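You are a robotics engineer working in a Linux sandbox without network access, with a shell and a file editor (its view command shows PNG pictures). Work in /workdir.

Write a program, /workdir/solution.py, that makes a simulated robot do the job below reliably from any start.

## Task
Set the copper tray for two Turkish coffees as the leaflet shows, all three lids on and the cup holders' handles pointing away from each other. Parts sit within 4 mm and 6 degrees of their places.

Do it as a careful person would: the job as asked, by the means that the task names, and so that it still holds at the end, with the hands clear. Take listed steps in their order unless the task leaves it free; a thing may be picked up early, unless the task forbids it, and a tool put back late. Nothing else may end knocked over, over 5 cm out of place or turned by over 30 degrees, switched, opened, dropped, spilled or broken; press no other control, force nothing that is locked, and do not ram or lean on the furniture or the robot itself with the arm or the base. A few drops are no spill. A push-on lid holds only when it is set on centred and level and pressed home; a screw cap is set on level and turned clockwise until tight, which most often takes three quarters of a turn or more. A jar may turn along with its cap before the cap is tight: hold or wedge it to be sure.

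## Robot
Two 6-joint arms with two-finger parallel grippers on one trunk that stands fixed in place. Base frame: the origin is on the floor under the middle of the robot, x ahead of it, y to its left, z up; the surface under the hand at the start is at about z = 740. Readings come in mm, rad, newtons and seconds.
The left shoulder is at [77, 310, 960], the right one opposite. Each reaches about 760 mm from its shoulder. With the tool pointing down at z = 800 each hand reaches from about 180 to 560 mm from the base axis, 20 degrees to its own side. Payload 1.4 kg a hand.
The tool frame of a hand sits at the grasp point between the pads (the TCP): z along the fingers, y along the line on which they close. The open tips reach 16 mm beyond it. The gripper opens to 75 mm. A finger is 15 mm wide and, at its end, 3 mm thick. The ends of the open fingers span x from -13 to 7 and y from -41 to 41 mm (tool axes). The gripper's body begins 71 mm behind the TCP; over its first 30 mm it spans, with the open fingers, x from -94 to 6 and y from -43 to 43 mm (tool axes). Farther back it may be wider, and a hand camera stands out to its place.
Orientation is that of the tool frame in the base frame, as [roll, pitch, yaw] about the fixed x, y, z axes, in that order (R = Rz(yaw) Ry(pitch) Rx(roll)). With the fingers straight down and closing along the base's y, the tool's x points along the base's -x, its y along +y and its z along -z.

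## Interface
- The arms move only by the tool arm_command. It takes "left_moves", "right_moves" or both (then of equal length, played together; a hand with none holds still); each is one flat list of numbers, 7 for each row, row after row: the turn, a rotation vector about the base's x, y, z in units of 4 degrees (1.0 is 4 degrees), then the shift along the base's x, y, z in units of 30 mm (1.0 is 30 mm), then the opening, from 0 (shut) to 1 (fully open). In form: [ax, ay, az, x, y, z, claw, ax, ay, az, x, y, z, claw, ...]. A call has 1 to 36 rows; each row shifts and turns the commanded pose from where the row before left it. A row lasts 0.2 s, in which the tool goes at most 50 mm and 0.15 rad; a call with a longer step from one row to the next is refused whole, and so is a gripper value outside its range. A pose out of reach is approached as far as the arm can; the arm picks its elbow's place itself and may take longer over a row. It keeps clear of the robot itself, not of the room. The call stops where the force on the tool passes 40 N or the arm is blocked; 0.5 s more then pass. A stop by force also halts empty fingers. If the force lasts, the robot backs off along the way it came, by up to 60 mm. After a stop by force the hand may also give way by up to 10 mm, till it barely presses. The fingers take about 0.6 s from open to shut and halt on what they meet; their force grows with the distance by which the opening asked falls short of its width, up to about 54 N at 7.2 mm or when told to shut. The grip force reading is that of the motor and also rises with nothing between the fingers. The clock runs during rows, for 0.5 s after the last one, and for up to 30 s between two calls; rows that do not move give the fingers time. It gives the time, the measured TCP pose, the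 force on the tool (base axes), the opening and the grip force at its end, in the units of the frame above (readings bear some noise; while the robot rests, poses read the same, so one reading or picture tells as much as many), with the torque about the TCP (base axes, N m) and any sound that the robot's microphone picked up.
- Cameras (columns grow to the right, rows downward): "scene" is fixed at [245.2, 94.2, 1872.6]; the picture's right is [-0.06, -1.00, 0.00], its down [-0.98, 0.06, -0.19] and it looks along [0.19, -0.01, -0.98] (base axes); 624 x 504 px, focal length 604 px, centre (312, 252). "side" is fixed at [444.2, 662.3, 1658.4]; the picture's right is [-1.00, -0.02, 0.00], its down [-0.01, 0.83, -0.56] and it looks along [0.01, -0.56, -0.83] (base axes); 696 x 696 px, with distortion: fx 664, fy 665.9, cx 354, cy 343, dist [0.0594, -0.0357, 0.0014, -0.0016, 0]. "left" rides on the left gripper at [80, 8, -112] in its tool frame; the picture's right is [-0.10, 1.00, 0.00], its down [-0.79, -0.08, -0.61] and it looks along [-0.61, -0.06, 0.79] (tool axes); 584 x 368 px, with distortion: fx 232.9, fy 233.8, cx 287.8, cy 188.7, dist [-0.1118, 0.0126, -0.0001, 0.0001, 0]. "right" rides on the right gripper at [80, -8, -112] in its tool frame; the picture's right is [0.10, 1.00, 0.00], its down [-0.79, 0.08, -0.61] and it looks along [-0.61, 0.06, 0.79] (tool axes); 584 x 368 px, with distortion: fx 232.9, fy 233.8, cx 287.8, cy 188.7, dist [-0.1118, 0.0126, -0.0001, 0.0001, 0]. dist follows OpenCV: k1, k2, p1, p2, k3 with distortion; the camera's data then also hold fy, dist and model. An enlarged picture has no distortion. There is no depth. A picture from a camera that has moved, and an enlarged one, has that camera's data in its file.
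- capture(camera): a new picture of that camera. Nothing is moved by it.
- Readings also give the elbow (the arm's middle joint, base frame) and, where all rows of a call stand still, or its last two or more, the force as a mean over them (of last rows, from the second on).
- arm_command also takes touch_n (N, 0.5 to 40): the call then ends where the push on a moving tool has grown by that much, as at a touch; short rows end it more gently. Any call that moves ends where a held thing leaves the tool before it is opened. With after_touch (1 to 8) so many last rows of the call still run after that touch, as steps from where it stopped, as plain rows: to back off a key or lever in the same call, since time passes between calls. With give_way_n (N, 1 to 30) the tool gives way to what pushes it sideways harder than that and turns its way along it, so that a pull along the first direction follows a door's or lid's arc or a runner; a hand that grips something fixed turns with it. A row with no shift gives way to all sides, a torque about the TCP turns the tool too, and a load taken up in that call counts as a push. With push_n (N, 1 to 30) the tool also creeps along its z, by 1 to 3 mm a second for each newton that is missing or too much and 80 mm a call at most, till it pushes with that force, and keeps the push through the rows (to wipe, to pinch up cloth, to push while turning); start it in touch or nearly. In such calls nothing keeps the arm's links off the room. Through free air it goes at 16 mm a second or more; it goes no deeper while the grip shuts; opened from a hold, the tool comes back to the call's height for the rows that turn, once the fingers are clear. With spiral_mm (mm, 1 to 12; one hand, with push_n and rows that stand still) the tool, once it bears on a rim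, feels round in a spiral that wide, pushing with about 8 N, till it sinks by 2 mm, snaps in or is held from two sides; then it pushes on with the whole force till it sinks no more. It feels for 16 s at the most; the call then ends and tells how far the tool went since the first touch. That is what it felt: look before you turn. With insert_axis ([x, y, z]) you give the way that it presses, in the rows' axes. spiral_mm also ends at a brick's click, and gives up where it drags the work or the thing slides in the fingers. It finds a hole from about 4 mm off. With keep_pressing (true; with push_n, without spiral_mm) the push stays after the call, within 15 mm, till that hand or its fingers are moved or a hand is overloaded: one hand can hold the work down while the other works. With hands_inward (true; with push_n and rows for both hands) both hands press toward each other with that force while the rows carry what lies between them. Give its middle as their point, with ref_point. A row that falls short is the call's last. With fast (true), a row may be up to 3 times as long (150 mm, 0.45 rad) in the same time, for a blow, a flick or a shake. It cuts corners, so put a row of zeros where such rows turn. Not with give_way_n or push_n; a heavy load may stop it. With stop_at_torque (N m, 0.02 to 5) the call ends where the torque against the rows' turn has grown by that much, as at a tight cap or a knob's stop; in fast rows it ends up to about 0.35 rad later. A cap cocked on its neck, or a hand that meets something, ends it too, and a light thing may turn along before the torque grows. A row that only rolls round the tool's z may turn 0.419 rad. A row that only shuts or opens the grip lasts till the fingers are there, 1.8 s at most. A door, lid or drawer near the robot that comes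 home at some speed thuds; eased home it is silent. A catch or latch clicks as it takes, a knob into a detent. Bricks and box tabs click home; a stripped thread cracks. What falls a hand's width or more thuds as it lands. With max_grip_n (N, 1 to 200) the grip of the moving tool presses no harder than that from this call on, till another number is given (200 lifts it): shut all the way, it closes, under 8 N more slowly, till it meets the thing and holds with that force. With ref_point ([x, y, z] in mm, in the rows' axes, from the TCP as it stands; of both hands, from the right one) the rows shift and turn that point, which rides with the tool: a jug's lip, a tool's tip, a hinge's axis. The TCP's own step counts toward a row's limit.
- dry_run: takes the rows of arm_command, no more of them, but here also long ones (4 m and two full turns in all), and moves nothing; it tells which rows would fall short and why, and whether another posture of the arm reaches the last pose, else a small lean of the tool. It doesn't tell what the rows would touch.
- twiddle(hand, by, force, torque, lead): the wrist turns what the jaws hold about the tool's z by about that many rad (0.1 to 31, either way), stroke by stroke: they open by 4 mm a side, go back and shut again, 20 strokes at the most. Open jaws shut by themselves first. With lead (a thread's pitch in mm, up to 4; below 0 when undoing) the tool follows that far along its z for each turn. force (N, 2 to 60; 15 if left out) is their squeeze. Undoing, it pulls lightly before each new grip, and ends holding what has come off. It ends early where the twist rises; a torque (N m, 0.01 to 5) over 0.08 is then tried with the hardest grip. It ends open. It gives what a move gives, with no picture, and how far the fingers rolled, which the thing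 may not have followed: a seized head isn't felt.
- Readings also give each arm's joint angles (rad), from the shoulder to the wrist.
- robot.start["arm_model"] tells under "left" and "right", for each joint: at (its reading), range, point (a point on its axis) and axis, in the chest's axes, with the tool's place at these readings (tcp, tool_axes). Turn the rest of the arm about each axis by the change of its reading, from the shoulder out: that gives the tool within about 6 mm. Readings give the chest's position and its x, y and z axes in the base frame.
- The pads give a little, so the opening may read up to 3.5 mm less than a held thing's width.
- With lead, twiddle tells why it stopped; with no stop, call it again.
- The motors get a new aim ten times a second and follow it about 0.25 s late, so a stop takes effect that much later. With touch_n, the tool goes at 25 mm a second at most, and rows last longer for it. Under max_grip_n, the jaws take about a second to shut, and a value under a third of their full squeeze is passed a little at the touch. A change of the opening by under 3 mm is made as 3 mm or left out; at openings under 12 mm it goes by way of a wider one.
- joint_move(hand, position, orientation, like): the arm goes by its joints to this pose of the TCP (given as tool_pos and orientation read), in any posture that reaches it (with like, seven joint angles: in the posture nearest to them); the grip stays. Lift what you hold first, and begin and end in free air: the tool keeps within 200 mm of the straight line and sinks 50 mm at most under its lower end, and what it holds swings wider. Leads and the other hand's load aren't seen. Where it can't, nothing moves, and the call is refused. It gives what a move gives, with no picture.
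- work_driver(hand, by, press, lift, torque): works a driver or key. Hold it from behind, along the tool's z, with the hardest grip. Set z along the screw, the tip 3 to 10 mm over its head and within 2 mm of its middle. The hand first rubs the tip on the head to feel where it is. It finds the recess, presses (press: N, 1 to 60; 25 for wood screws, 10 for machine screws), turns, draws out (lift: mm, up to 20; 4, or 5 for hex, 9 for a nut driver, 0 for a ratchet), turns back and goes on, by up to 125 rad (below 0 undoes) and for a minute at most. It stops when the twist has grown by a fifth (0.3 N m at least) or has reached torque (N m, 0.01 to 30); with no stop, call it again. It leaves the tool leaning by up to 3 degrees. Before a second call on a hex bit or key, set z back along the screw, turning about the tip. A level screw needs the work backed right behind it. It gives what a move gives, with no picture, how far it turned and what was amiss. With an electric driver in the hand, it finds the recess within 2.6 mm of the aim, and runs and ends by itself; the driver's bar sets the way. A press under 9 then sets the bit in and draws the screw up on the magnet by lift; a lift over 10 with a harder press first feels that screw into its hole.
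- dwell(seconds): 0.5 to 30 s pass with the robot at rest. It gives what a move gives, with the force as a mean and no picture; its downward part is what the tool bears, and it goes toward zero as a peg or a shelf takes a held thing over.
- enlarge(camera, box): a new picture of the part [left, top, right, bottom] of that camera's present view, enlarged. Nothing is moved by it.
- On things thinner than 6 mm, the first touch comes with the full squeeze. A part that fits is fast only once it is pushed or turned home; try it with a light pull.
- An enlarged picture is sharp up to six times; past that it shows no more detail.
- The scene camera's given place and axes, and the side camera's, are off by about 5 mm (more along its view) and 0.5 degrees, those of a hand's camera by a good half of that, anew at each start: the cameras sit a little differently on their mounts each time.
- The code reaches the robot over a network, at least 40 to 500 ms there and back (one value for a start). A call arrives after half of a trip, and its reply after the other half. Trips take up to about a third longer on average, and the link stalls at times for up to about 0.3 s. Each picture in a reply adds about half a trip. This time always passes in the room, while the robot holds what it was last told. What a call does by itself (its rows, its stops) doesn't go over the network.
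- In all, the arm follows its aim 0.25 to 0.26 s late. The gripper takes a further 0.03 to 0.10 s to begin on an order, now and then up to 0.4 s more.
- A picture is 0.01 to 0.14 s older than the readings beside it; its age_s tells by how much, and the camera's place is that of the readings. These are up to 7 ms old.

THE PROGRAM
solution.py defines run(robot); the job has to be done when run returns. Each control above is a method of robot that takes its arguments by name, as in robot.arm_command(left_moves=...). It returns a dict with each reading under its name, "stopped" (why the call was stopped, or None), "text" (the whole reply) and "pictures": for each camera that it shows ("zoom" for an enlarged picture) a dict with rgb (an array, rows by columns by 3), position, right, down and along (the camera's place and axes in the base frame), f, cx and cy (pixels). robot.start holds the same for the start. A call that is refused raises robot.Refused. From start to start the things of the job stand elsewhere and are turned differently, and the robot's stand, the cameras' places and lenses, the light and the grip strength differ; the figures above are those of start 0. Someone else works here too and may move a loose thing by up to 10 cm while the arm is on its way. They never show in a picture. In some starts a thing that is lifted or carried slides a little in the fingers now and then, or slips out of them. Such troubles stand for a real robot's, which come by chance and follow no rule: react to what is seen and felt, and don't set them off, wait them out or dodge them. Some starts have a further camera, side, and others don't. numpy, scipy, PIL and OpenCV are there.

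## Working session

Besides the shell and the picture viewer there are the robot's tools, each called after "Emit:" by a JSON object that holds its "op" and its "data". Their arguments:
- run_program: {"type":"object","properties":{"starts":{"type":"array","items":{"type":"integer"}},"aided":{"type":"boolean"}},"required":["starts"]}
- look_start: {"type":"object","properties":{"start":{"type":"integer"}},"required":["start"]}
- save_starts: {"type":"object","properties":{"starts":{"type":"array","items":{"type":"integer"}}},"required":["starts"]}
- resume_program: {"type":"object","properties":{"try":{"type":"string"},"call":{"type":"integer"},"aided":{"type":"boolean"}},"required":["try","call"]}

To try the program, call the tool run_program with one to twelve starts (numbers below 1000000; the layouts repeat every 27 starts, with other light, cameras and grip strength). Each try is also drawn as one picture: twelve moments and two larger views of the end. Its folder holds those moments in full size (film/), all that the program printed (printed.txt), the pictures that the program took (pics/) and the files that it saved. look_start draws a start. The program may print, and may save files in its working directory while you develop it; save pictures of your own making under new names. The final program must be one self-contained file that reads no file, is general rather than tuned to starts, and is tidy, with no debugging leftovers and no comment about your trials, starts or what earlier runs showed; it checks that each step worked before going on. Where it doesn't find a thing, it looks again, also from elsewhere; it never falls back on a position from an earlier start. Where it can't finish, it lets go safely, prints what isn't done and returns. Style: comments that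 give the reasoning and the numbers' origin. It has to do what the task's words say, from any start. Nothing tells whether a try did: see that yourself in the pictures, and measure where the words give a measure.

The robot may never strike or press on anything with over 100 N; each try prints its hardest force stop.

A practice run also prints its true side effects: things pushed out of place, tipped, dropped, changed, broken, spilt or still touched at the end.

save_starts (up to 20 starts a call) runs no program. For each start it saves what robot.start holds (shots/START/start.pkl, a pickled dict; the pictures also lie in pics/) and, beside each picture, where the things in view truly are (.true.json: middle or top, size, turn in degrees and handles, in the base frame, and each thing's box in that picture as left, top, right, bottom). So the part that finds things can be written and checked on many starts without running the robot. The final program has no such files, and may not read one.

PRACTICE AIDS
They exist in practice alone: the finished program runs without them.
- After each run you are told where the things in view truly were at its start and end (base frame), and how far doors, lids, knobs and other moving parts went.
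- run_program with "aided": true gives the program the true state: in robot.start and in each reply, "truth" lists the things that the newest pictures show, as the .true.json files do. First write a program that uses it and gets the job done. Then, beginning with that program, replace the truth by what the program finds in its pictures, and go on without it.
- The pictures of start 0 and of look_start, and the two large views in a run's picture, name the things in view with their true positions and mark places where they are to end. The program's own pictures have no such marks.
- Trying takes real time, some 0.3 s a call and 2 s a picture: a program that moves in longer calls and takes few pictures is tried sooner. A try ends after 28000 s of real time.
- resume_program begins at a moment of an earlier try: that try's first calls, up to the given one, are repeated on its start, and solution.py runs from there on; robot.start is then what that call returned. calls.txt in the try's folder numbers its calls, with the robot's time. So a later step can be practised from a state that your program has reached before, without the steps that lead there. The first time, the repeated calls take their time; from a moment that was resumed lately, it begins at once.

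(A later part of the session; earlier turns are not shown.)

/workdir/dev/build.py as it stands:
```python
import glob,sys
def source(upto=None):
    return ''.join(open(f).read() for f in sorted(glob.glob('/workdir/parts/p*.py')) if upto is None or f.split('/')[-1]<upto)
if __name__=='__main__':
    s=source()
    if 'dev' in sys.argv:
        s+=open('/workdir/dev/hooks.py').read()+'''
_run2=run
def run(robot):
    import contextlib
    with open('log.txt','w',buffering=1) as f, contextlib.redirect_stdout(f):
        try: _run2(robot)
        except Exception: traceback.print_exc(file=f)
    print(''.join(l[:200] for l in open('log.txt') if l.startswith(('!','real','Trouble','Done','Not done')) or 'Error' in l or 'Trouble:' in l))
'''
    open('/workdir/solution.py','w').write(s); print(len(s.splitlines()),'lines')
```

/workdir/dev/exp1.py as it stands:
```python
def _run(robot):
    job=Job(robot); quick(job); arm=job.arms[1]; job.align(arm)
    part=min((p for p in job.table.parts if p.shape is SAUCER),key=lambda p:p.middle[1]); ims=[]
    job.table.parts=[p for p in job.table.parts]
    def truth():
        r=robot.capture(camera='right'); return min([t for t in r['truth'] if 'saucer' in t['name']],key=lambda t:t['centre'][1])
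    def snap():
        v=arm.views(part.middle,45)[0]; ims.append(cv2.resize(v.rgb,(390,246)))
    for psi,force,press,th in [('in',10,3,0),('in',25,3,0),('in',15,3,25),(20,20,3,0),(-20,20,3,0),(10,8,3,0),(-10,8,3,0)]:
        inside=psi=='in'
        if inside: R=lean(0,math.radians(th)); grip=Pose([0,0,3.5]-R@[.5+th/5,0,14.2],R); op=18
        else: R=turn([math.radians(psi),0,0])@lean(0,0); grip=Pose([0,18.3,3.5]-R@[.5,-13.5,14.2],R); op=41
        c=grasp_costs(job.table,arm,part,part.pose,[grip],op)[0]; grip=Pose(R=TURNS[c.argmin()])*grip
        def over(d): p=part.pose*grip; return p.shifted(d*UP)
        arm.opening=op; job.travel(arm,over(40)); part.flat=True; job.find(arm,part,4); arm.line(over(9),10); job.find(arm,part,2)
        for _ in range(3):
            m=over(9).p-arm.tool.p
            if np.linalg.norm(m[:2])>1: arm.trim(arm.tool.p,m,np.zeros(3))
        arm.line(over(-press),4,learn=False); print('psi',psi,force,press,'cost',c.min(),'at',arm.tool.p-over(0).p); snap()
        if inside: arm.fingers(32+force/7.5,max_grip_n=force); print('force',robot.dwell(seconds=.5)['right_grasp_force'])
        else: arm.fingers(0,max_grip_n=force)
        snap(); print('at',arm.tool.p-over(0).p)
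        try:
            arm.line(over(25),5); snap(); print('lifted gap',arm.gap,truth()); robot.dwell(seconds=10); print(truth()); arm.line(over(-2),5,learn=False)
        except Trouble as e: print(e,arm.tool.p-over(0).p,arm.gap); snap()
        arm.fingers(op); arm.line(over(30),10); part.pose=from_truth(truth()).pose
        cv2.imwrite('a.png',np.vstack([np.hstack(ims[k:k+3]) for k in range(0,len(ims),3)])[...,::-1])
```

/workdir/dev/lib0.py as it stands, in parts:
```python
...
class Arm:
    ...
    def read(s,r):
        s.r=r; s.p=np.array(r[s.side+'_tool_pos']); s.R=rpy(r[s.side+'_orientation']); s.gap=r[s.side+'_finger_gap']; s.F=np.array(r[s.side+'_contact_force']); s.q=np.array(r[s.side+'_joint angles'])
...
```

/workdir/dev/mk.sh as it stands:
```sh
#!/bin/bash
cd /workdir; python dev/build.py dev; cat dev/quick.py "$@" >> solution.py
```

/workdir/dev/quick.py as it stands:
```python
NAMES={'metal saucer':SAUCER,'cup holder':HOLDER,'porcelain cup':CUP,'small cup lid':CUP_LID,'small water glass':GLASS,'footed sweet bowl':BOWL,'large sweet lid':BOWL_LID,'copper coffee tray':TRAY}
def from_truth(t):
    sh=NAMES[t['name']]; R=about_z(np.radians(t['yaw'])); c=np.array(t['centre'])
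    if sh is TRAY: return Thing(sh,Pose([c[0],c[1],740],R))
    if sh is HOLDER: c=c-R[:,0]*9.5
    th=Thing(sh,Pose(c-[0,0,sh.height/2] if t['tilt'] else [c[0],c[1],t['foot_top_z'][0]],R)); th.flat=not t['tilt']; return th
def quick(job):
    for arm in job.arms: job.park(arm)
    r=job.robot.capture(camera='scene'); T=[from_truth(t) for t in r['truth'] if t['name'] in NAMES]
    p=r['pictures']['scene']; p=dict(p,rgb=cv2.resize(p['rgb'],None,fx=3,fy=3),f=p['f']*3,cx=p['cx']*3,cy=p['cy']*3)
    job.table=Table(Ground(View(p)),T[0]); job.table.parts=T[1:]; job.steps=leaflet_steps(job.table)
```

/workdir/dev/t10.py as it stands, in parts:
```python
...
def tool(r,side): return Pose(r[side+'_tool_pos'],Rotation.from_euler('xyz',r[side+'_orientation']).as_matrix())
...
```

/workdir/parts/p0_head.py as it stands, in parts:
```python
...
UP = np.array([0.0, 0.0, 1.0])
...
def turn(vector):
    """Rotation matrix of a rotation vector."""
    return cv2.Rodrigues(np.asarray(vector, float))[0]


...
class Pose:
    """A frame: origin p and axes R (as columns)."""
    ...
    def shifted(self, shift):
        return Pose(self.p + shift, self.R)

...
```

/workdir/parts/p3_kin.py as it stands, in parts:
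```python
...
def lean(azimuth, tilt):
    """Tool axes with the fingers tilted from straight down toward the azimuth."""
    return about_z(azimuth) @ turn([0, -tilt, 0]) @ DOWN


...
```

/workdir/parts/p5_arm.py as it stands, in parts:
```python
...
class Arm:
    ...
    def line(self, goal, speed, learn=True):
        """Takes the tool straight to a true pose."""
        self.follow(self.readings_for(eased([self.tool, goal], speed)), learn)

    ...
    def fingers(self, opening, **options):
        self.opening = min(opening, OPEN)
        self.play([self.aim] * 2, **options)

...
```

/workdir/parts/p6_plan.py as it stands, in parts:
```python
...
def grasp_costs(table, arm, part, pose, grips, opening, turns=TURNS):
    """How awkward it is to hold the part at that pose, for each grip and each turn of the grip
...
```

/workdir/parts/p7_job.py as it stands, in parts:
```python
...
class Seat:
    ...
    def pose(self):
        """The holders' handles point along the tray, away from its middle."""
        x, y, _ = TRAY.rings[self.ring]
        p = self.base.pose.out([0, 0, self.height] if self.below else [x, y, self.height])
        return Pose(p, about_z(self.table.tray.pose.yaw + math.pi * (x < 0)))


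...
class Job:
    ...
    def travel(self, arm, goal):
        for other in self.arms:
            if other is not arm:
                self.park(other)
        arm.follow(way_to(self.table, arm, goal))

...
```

```bash
cd /workdir && grep -v '^   L' runs/018_start2/log.txt | cut -c1-190 | head -70; cp runs/018_start2/a.png pics/a.png
```

```text
   mount True [2.6 0.4 3.6]
Traceback (most recent call last):
  File "solution.py", line 1661, in run
    try: _run(_Robot(robot))
         ~~~~^^^^^^^^^^^^^^^
  File "solution.py", line 1697, in _run
    arm.opening=op; job.travel(arm,over(40)); part.flat=True; job.find(arm,part,4); arm.line(over(9),10); job.find(arm,part,2)
                                                              ~~~~~~~~^^^^^^^^^^^^
  File "solution.py", line 1500, in find
    if not self.look(arm, part.middle, {part: unsure(part, level)}) or part.score < FOUND:
           ~~~~~~~~~^^^^^^^^^^^^^^^^^^^^^^^^^^^^^^^^^^^^^^^^^^^^^^^
  File "solution.py", line 1640, in g
    r=f(self,*a,**k)
  File "solution.py", line 1452, in look
    raise Trouble(f'a {thing.shape.name} is no longer where it was')
<run_path>.Trouble: a saucer is no longer where it was
real time 19.700168132781982cp: cannot stat 'runs/018_start2/a.png': No such file or directory
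```

View /workdir/pics/a.png

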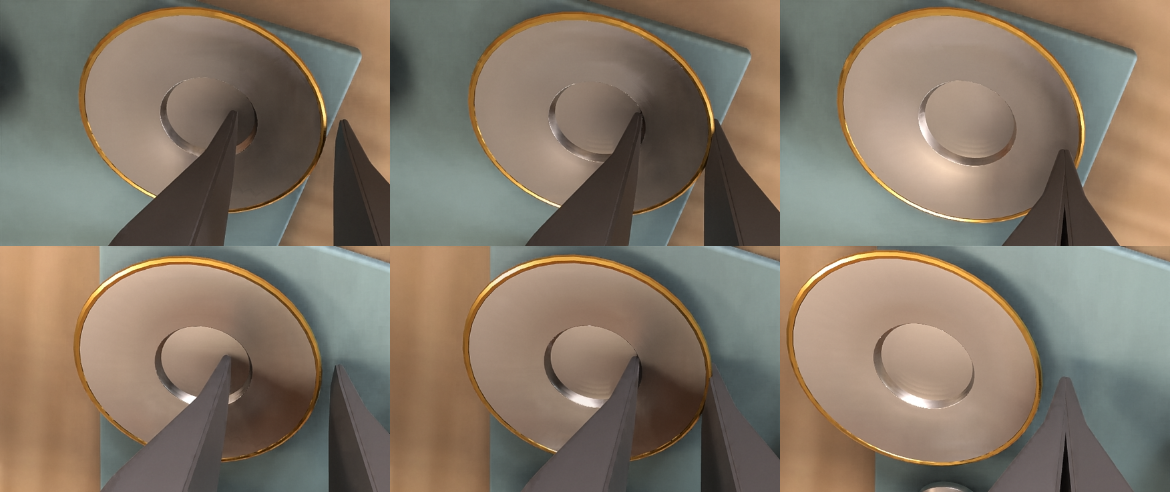

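```bash
cd /workdir && python - <<'E'
s=open('dev/exp1.py').read()
s=s.replace("arm.opening=op; job.travel(arm,over(40)); part.flat=True;","arm.opening=op; job.travel(arm,over(40)); part.pose=from_truth(truth()).pose; job.travel(arm,over(40)); part.flat=True;")
open('dev/exp1.py','w').write(s)
E
dev/mk.sh dev/exp1.py
```

```text
1671 lines
```

Emit:
{"op": "run_program", "data": {"starts": [2], "aided": true}}

```text
start 2: the program ran to its end; ended at 115 s after 67 calls; force stops 0; side effects: hw set saucer1 is still touched; picture: runs/019_start2/film.png
truly, at the start (base frame, mm): copper coffee tray middle [465.0, 99.0, 747.0], turned -173.0 degrees; metal saucer middle [457.0, 310.0, 756.0], turned -90.0 degrees; cup holder middle [457.0, 433.0, 769.0], turned -37.0 degrees; porcelain cup middle [550.0, 300.0, 770.0], turned -90.0 degrees; small cup lid middle [570.0, 451.0, 770.0], turned 7.0 degrees; small water glass middle [675.0, 408.0, 784.0], turned 74.0 degrees; metal saucer middle [410.0, -197.0, 756.0], turned 17.0 degrees; cup holder middle [420.0, -303.0, 769.0], turned -88.0 degrees; porcelain cup middle [520.0, -190.0, 770.0], turned -84.0 degrees; small cup lid middle [543.0, -325.0, 770.0], turned 131.0 degrees; small water glass middle [624.0, -290.0, 784.0], turned -84.0 degrees; footed sweet bowl middle [625.0, 331.0, 770.0], turned -165.0 degrees; large sweet lid middle [597.0, -204.0, 776.0], turned 17.0 degrees; cup board middle [545.0, 355.0, 744.0], turned -90.0 degrees
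truly, at the end (base frame, mm): copper coffee tray middle [465.0, 99.0, 747.0], turned -173.0 degrees; metal saucer middle [457.0, 310.0, 756.0], turned -90.0 degrees; cup holder middle [457.0, 433.0, 769.0], turned -37.0 degrees; porcelain cup middle [550.0, 300.0, 770.0], turned -90.0 degrees; small cup lid middle [570.0, 451.0, 770.0], turned 7.0 degrees; small water glass middle [675.0, 408.0, 784.0], turned 74.0 degrees; metal saucer middle [412.0, -218.0, 861.0], turned -12.0 degrees; cup holder middle [420.0, -303.0, 769.0], turned -88.0 degrees; porcelain cup middle [520.0, -190.0, 770.0], turned -84.0 degrees; small cup lid middle [543.0, -325.0, 770.0], turned 131.0 degrees; small water glass middle [624.0, -290.0, 784.0], turned -84.0 degrees; footed sweet bowl middle [625.0, 331.0, 770.0], turned -165.0 degrees; large sweet lid middle [597.0, -204.0, 776.0], turned 17.0 degrees; sweets board middle [521.0, -245.0, 744.0], turned -84.0 degrees
<run_path>.Trouble: a saucer is no longer where it was
real time 94.99060773849487
```

```bash
cd /workdir && grep -v '^   L' runs/019_start2/log.txt | cut -c1-190 | head -70; cp runs/019_start2/a.png pics/a.png
```

```text
   mount True [2.6 0.5 3.6]
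psi in 10 3 cost 4.261479591836734 at [-1.2 -0.4  1.5]
   fingers 33.333333333333336 gap 28.6
force 0.0
at [-0.8 -1.   2.3]
lifted gap 33.3 {'name': 'metal saucer', 'centre': [410.0, -197.0, 756.0], 'size': [90.0, 90.0, 16.0], 'yaw': 17.0, 'tilt': 0, 'foot_top_z': [748.0, 763.0]}
{'name': 'metal saucer', 'centre': [410.0, -197.0, 756.0], 'size': [90.0, 90.0, 16.0], 'yaw': 17.0, 'tilt': 0, 'foot_top_z': [748.0, 763.0]}
   fingers 18 gap 18.7
psi in 25 3 cost 4.261479591836734 at [0.7 0.  1.3]
   fingers 35.333333333333336 gap 29.9
force 0.0
at [ 0.1 -0.1  3.1]
lifted gap 29.9 {'name': 'metal saucer', 'centre': [414.0, -202.0, 775.0], 'size': [90.0, 90.0, 16.0], 'yaw': 16.0, 'tilt': 0, 'foot_top_z': [767.0, 783.0]}
{'name': 'metal saucer', 'centre': [415.0, -202.0, 776.0], 'size': [90.0, 90.0, 16.0], 'yaw': 16.0, 'tilt': 0, 'foot_top_z': [768.0, 784.0]}
   fingers 18 gap 17.7
Traceback (most recent call last):
  File "solution.py", line 1661, in run
    try: _run(_Robot(robot))
         ~~~~^^^^^^^^^^^^^^^
  File "solution.py", line 1697, in _run
    arm.opening=op; job.travel(arm,over(40)); part.pose=from_truth(truth()).pose; job.travel(arm,over(40)); part.flat=True; job.find(arm,part,4); arm.line(over(9),10); job.find(arm,part,2)
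                                                                                                                            ~~~~~~~~^^^^^^^^^^^^
  File "solution.py", line 1500, in find
    if not self.look(arm, part.middle, {part: unsure(part, level)}) or part.score < FOUND:
           ~~~~~~~~~^^^^^^^^^^^^^^^^^^^^^^^^^^^^^^^^^^^^^^^^^^^^^^^
  File "solution.py", line 1640, in g
    r=f(self,*a,**k)
  File "solution.py", line 1452, in look
    raise Trouble(f'a {thing.shape.name} is no longer where it was')
<run_path>.Trouble: a saucer is no longer where it was
real time 94.99060773849487
```

```bash
cd /workdir && grep '^   L' runs/019_start2/log.txt | tail -3 | cut -c1-200; python - <<'E'
import cv2,glob,numpy as np
a=cv2.imread('runs/019_start2/a.png'); b=cv2.imread(sorted(glob.glob('runs/019_start2/dbg/*'))[-1])
cv2.imwrite('pics/a.png',np.vstack([a[:,:1168],b]))
E
```

```text
   L5 c40 eye [-0.2  0.6 -0. ] [ 0.2 -0.1  0.1] | saucer[-1.   0.4  0. ][ 0. -0. -0.] | tray:0.67/303 saucer:0.86/119 holder:0.80/162 cup:0.80/24 cup lid:0.69/129
   L6 c43 eye [-0.2  0.  -0. ] [-0.   0.1 -0.1] | saucer[ 0.2  0.3 -0. ][-0. -0. -0.] | tray:0.65/269 saucer:0.85/100 holder:0.81/160 cup:0.54/4 cup lid:0.73/132
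   L7 c67 eye [-0.8  1.4  0.5] [0.  0.1 0.3] | saucer[-1.6 -1.4 -0. ][-0.  0. -0.] | tray:0.62/238 saucer:0.11/128 holder:0.76/165 cup:0.04/38 cup lid:0.47/129 bowl lid:0.19/67
```

View /workdir/pics/a.png

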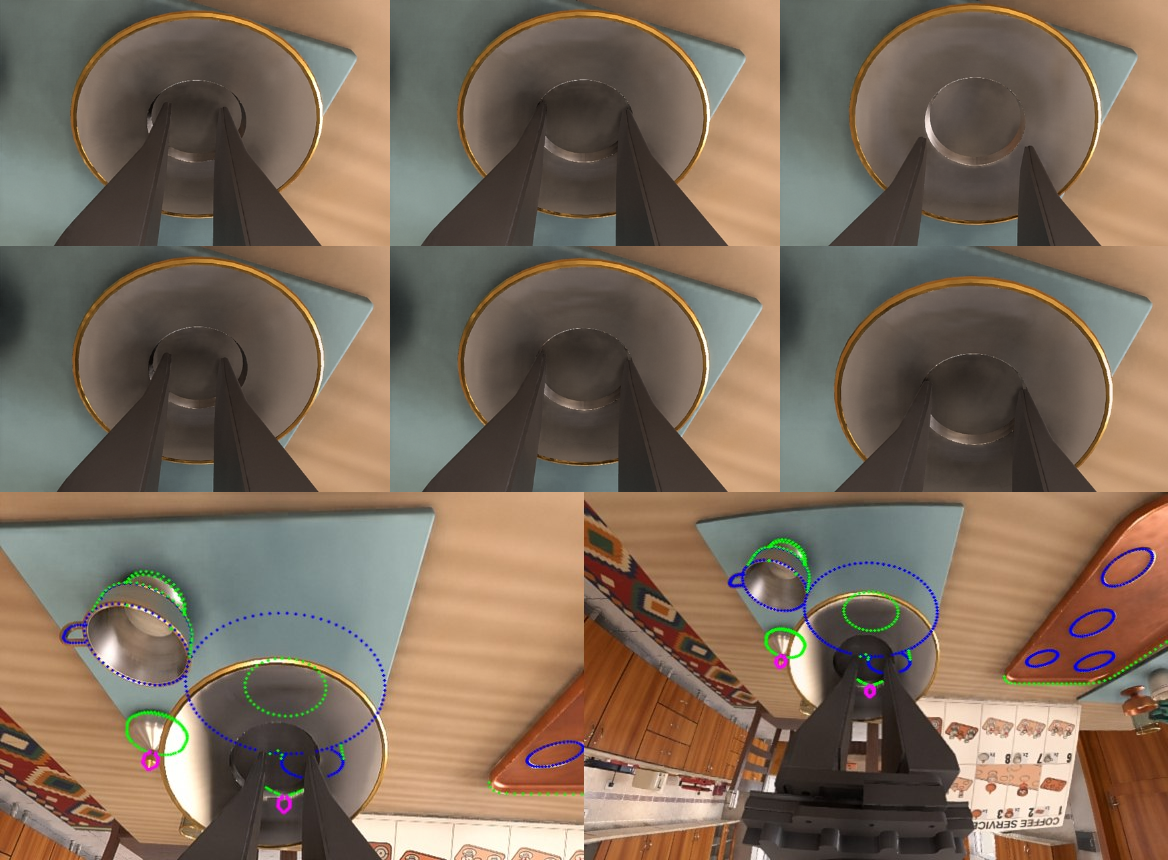

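```bash
cd /workdir && python - <<'E'
s=open('dev/exp1.py').read()
import re
s=re.sub(r"for psi,force,press,th in .*:\n","for psi,force,press,th in [(20,20,3,0),(30,20,3,0),(12,20,3,0),(20,8,3,0),(20,45,3,0),(20,20,3,25)]:\n",s)
s=s.replace("R=turn([math.radians(psi),0,0])@lean(0,0); grip=Pose([0,18.3,3.5]-R@[.5,-13.5,14.2],R); op=41","R=turn([math.radians(psi),0,0])@lean(0,math.radians(th)); grip=Pose([0,11,4.2]-R@[.5+th/5,-22,14.2],R); op=44")
s=s.replace("arm.fingers(0,max_grip_n=force)\n","arm.opening=31; arm.line(over(-press).shifted(part.pose.R@grip.R[:,1]*0),4,learn=False); arm.fingers(0,max_grip_n=force)\n")
s=s.replace("grip=Pose([0,11,4.2]-R@[.5+th/5,-22,14.2],R); op=44","grip=Pose([0,17.5,4.2]-R@[.5+th/5,-14.3,14.2],R); op=38")
s=s.replace("c=grasp_costs(job.table,arm,part,part.pose,[grip],op)[0]","c=grasp_costs(job.table,arm,part,part.pose.shifted(2*UP),[grip],op)[0]")
open('dev/exp1.py','w').write(s)
E
cat dev/exp1.py | sed -n 9,26p | cut -c1-200; dev/mk.sh dev/exp1.py
```

```text
    for psi,force,press,th in [(20,20,3,0),(30,20,3,0),(12,20,3,0),(20,8,3,0),(20,45,3,0),(20,20,3,25)]:
        inside=psi=='in'
        if inside: R=lean(0,math.radians(th)); grip=Pose([0,0,3.5]-R@[.5+th/5,0,14.2],R); op=18
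        else: R=turn([math.radians(psi),0,0])@lean(0,math.radians(th)); grip=Pose([0,17.5,4.2]-R@[.5+th/5,-14.3,14.2],R); op=38
        c=grasp_costs(job.table,arm,part,part.pose.shifted(2*UP),[grip],op)[0]; grip=Pose(R=TURNS[c.argmin()])*grip
        def over(d): p=part.pose*grip; return p.shifted(d*UP)
        arm.opening=op; job.travel(arm,over(40)); part.pose=from_truth(truth()).pose; job.travel(arm,over(40)); part.flat=True; job.find(arm,part,4); arm.line(over(9),10); job.find(arm,part,2)
        for _ in range(3):
            m=over(9).p-arm.tool.p
            if np.linalg.norm(m[:2])>1: arm.trim(arm.tool.p,m,np.zeros(3))
        arm.line(over(-press),4,learn=False); print('psi',psi,force,press,'cost',c.min(),'at',arm.tool.p-over(0).p); snap()
        if inside: arm.fingers(32+force/7.5,max_grip_n=force); print('force',robot.dwell(seconds=.5)['right_grasp_force'])
        else: arm.opening=31; arm.line(over(-press).shifted(part.pose.R@grip.R[:,1]*0),4,learn=False); arm.fingers(0,max_grip_n=force)
        snap(); print('at',arm.tool.p-over(0).p)
        try:
            arm.line(over(25),5); snap(); print('lifted gap',arm.gap,truth()); robot.dwell(seconds=10); print(truth()); arm.line(over(-2),5,learn=False)
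        except Trouble as e: print(e,arm.tool.p-over(0).p,arm.gap); snap()
        arm.fingers(op); arm.line(over(30),10); part.pose=from_truth(truth()).pose
1671 lines
```

```bash
cd /workdir && python - <<'E'
s=open('dev/exp1.py').read()
import re
s=re.sub(r"for psi,force,press,th in .*:\n","for psi,force,press,th in [(10,20,4,0),(10,7,4,0),(-10,15,4,0),(0,6,4,0),(-25,15,4,0),(8,20,4,25)]:\n",s)
s=s.replace("""            arm.line(over(25),5); snap(); print('lifted gap',arm.gap,truth()); robot.dwell(seconds=10); print(truth()); arm.line(over(-2),5,learn=False)
""","""            for h in (4,8,14,25):
                arm.line(over(h),4); t=truth(); print('  ',h,round((arm.tool.p-over(0).p)[2],1),'gap',arm.gap,t['centre'],t['tilt'],t['foot_top_z'])
            snap(); robot.dwell(seconds=10); print(truth()); arm.line(over(-2),5,learn=False)
""")
s=s.replace("arm.opening=31; arm.line(over(-press).shifted(part.pose.R@grip.R[:,1]*0),4,learn=False); ","")
open('dev/exp1.py','w').write(s)
E
dev/mk.sh dev/exp1.py
```

```text
1671 lines
```

Emit:
{"op": "run_program", "data": {"starts": [2], "aided": true}}

```text
start 2: the program ran to its end; ended at 124 s after 91 calls; force stops 1, the hardest at 40 N; side effects: none; picture: runs/020_start2/film.png
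truly, at the start (base frame, mm): copper coffee tray middle [465.0, 99.0, 747.0], turned -173.0 degrees; metal saucer middle [457.0, 310.0, 756.0], turned -90.0 degrees; cup holder middle [457.0, 433.0, 769.0], turned -37.0 degrees; porcelain cup middle [550.0, 300.0, 770.0], turned -90.0 degrees; small cup lid middle [570.0, 451.0, 770.0], turned 7.0 degrees; small water glass middle [675.0, 408.0, 784.0], turned 74.0 degrees; metal saucer middle [410.0, -197.0, 756.0], turned 17.0 degrees; cup holder middle [420.0, -303.0, 769.0], turned -88.0 degrees; porcelain cup middle [520.0, -190.0, 770.0], turned -84.0 degrees; small cup lid middle [543.0, -325.0, 770.0], turned 131.0 degrees; small water glass middle [624.0, -290.0, 784.0], turned -84.0 degrees; footed sweet bowl middle [625.0, 331.0, 770.0], turned -165.0 degrees; large sweet lid middle [597.0, -204.0, 776.0], turned 17.0 degrees; cup board middle [545.0, 355.0, 744.0], turned -90.0 degrees
truly, at the end (base frame, mm): copper coffee tray middle [465.0, 99.0, 747.0], turned -173.0 degrees; metal saucer middle [457.0, 310.0, 756.0], turned -90.0 degrees; cup holder middle [457.0, 433.0, 769.0], turned -37.0 degrees; porcelain cup middle [550.0, 300.0, 770.0], turned -90.0 degrees; small cup lid middle [570.0, 451.0, 770.0], turned 7.0 degrees; small water glass middle [675.0, 408.0, 784.0], turned 74.0 degrees; metal saucer middle [416.0, -212.0, 756.0], turned 7.0 degrees; cup holder middle [420.0, -303.0, 769.0], turned -88.0 degrees; porcelain cup middle [521.0, -190.0, 770.0], turned -84.0 degrees; small cup lid middle [544.0, -326.0, 770.0], turned 131.0 degrees; small water glass middle [625.0, -290.0, 784.0], turned -84.0 degrees; footed sweet bowl middle [625.0, 331.0, 770.0], turned -165.0 degrees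; large sweet lid middle [598.0, -204.0, 776.0], turned 17.0 degrees; sweets board middle [522.0, -245.0, 744.0], turned -84.0 degrees
<run_path>.Trouble: the right arm was stopped: stopped in row 1 (right hand): the force on the tool passed its limit at 40 N (the readings are from after the stop); the commanded pose is now the measureal time 146.80138516426086
```

```bash
cd /workdir && grep -v '^   L' runs/020_start2/log.txt | cut -c1-190 | head -70; cp runs/020_start2/a.png pics/a.png
```

```text
   mount True [2.6 0.4 3.5]
psi 10 20 4 cost 2.345283879989492 at [-0.5 -0.6  1.8]
   fingers 0 gap 28.6
at [-0.4 -0.2  1.4]
   4 7.0 gap 27.0 [411.0, -197.0, 758.0] 5 [746.0, 769.0]
the right arm was stopped: stopped in row 2 (right hand): the held thing left the tool; the commanded pose is now the measured one [-0.2  0.8  6.8] 15.9
   fingers 38 gap 38.0
psi 10 7 4 cost 2.345283879989492 at [-1.1 -0.4  1.6]
   fingers 0 gap 29.1
at [-0.8 -0.2  1.4]
   4 3.2 gap 28.9 [414.0, -216.0, 756.0] 1 [748.0, 765.0]
the right arm was stopped: stopped in row 3 (right hand): the held thing left the tool; the commanded pose is now the measured one [ 2.   0.5 11. ] 1.0
   fingers 38 gap 38.0
psi -10 15 4 cost 1.3500636610362302 at [-0.1 -0.5 -0.1]
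   fingers 0 gap 26.5
at [-0.6 -1.9  0.2]
   4 6.9 gap 22.6 [414.0, -214.0, 759.0] 7 [744.0, 773.0]
   8 10.5 gap 21.1 [414.0, -213.0, 761.0] 13 [741.0, 780.0]
   14 17.1 gap 18.2 [414.0, -212.0, 764.0] 21 [737.0, 791.0]
   25 33.5 gap 9.9 [418.0, -212.0, 773.0] 42 [730.0, 816.0]
{'name': 'metal saucer', 'centre': [418.0, -212.0, 774.0], 'size': [90.0, 90.0, 16.0], 'yaw': 12.0, 'tilt': 43, 'foot_top_z': [730.0, 817.0]}
Traceback (most recent call last):
  File "solution.py", line 1661, in run
    try: _run(_Robot(robot))
         ~~~~^^^^^^^^^^^^^^^
  File "solution.py", line 1710, in _run
    arm.fingers(op); arm.line(over(30),10); part.pose=from_truth(truth()).pose
    ~~~~~~~~~~~^^^^
  File "solution.py", line 1640, in g
    r=f(self,*a,**k)
  File "solution.py", line 1090, in fingers
    self.play([self.aim] * 2, **options)
    ~~~~~~~~~^^^^^^^^^^^^^^^^^^^^^^^^^^^
  File "solution.py", line 1052, in play
    raise Trouble(f"the {self.name} arm was stopped: {reply['stopped']}")
<run_path>.Trouble: the right arm was stopped: stopped in row 1 (right hand): the force on the tool passed its limit at 40 N (the readings are from after the stop); the commanded pose is now
real time 146.80138516426086
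```

```bash
cd /workdir && ls && wc -l parts/* dev/* && cat parts/p0_head* parts/p1_shapes*
```

```text
dev
kin0.py
parts
pics
runs
shots
show.py
solution.py
start0
tr.py
     98 parts/p0_head.py
    295 parts/p1_shapes.py
    270 parts/p2_vision.py
     58 parts/p3_kin.py
    239 parts/p4_table.py
    166 parts/p5_arm.py
    185 parts/p6_plan.py
    301 parts/p7_job.py
      0 dev/__pycache__
     16 dev/build.py
     20 dev/core.py
     29 dev/exp1.py
     51 dev/hooks.py
   1588 dev/kin.pkl
     38 dev/lib0.py
      2 dev/mk.sh
      9 dev/mont.py
     12 dev/plot.py
     11 dev/quick.py
     19 dev/rect.py
     63 dev/refine.py
      8 dev/sh.py
      7 dev/t1.py
     16 dev/t10.py
     24 dev/t11.py
     19 dev/t12.py
     28 dev/t13.py
     31 dev/t14.py
     13 dev/t2.py
     23 dev/t3.py
     24 dev/t4.py
     27 dev/t5.py
     10 dev/t6.py
     34 dev/t7.py
     63 dev/t8.py
     13 dev/t9.py
      0 dev/x0.pkl
   3810 totalwc: dev/__pycache__: Is a directory
```

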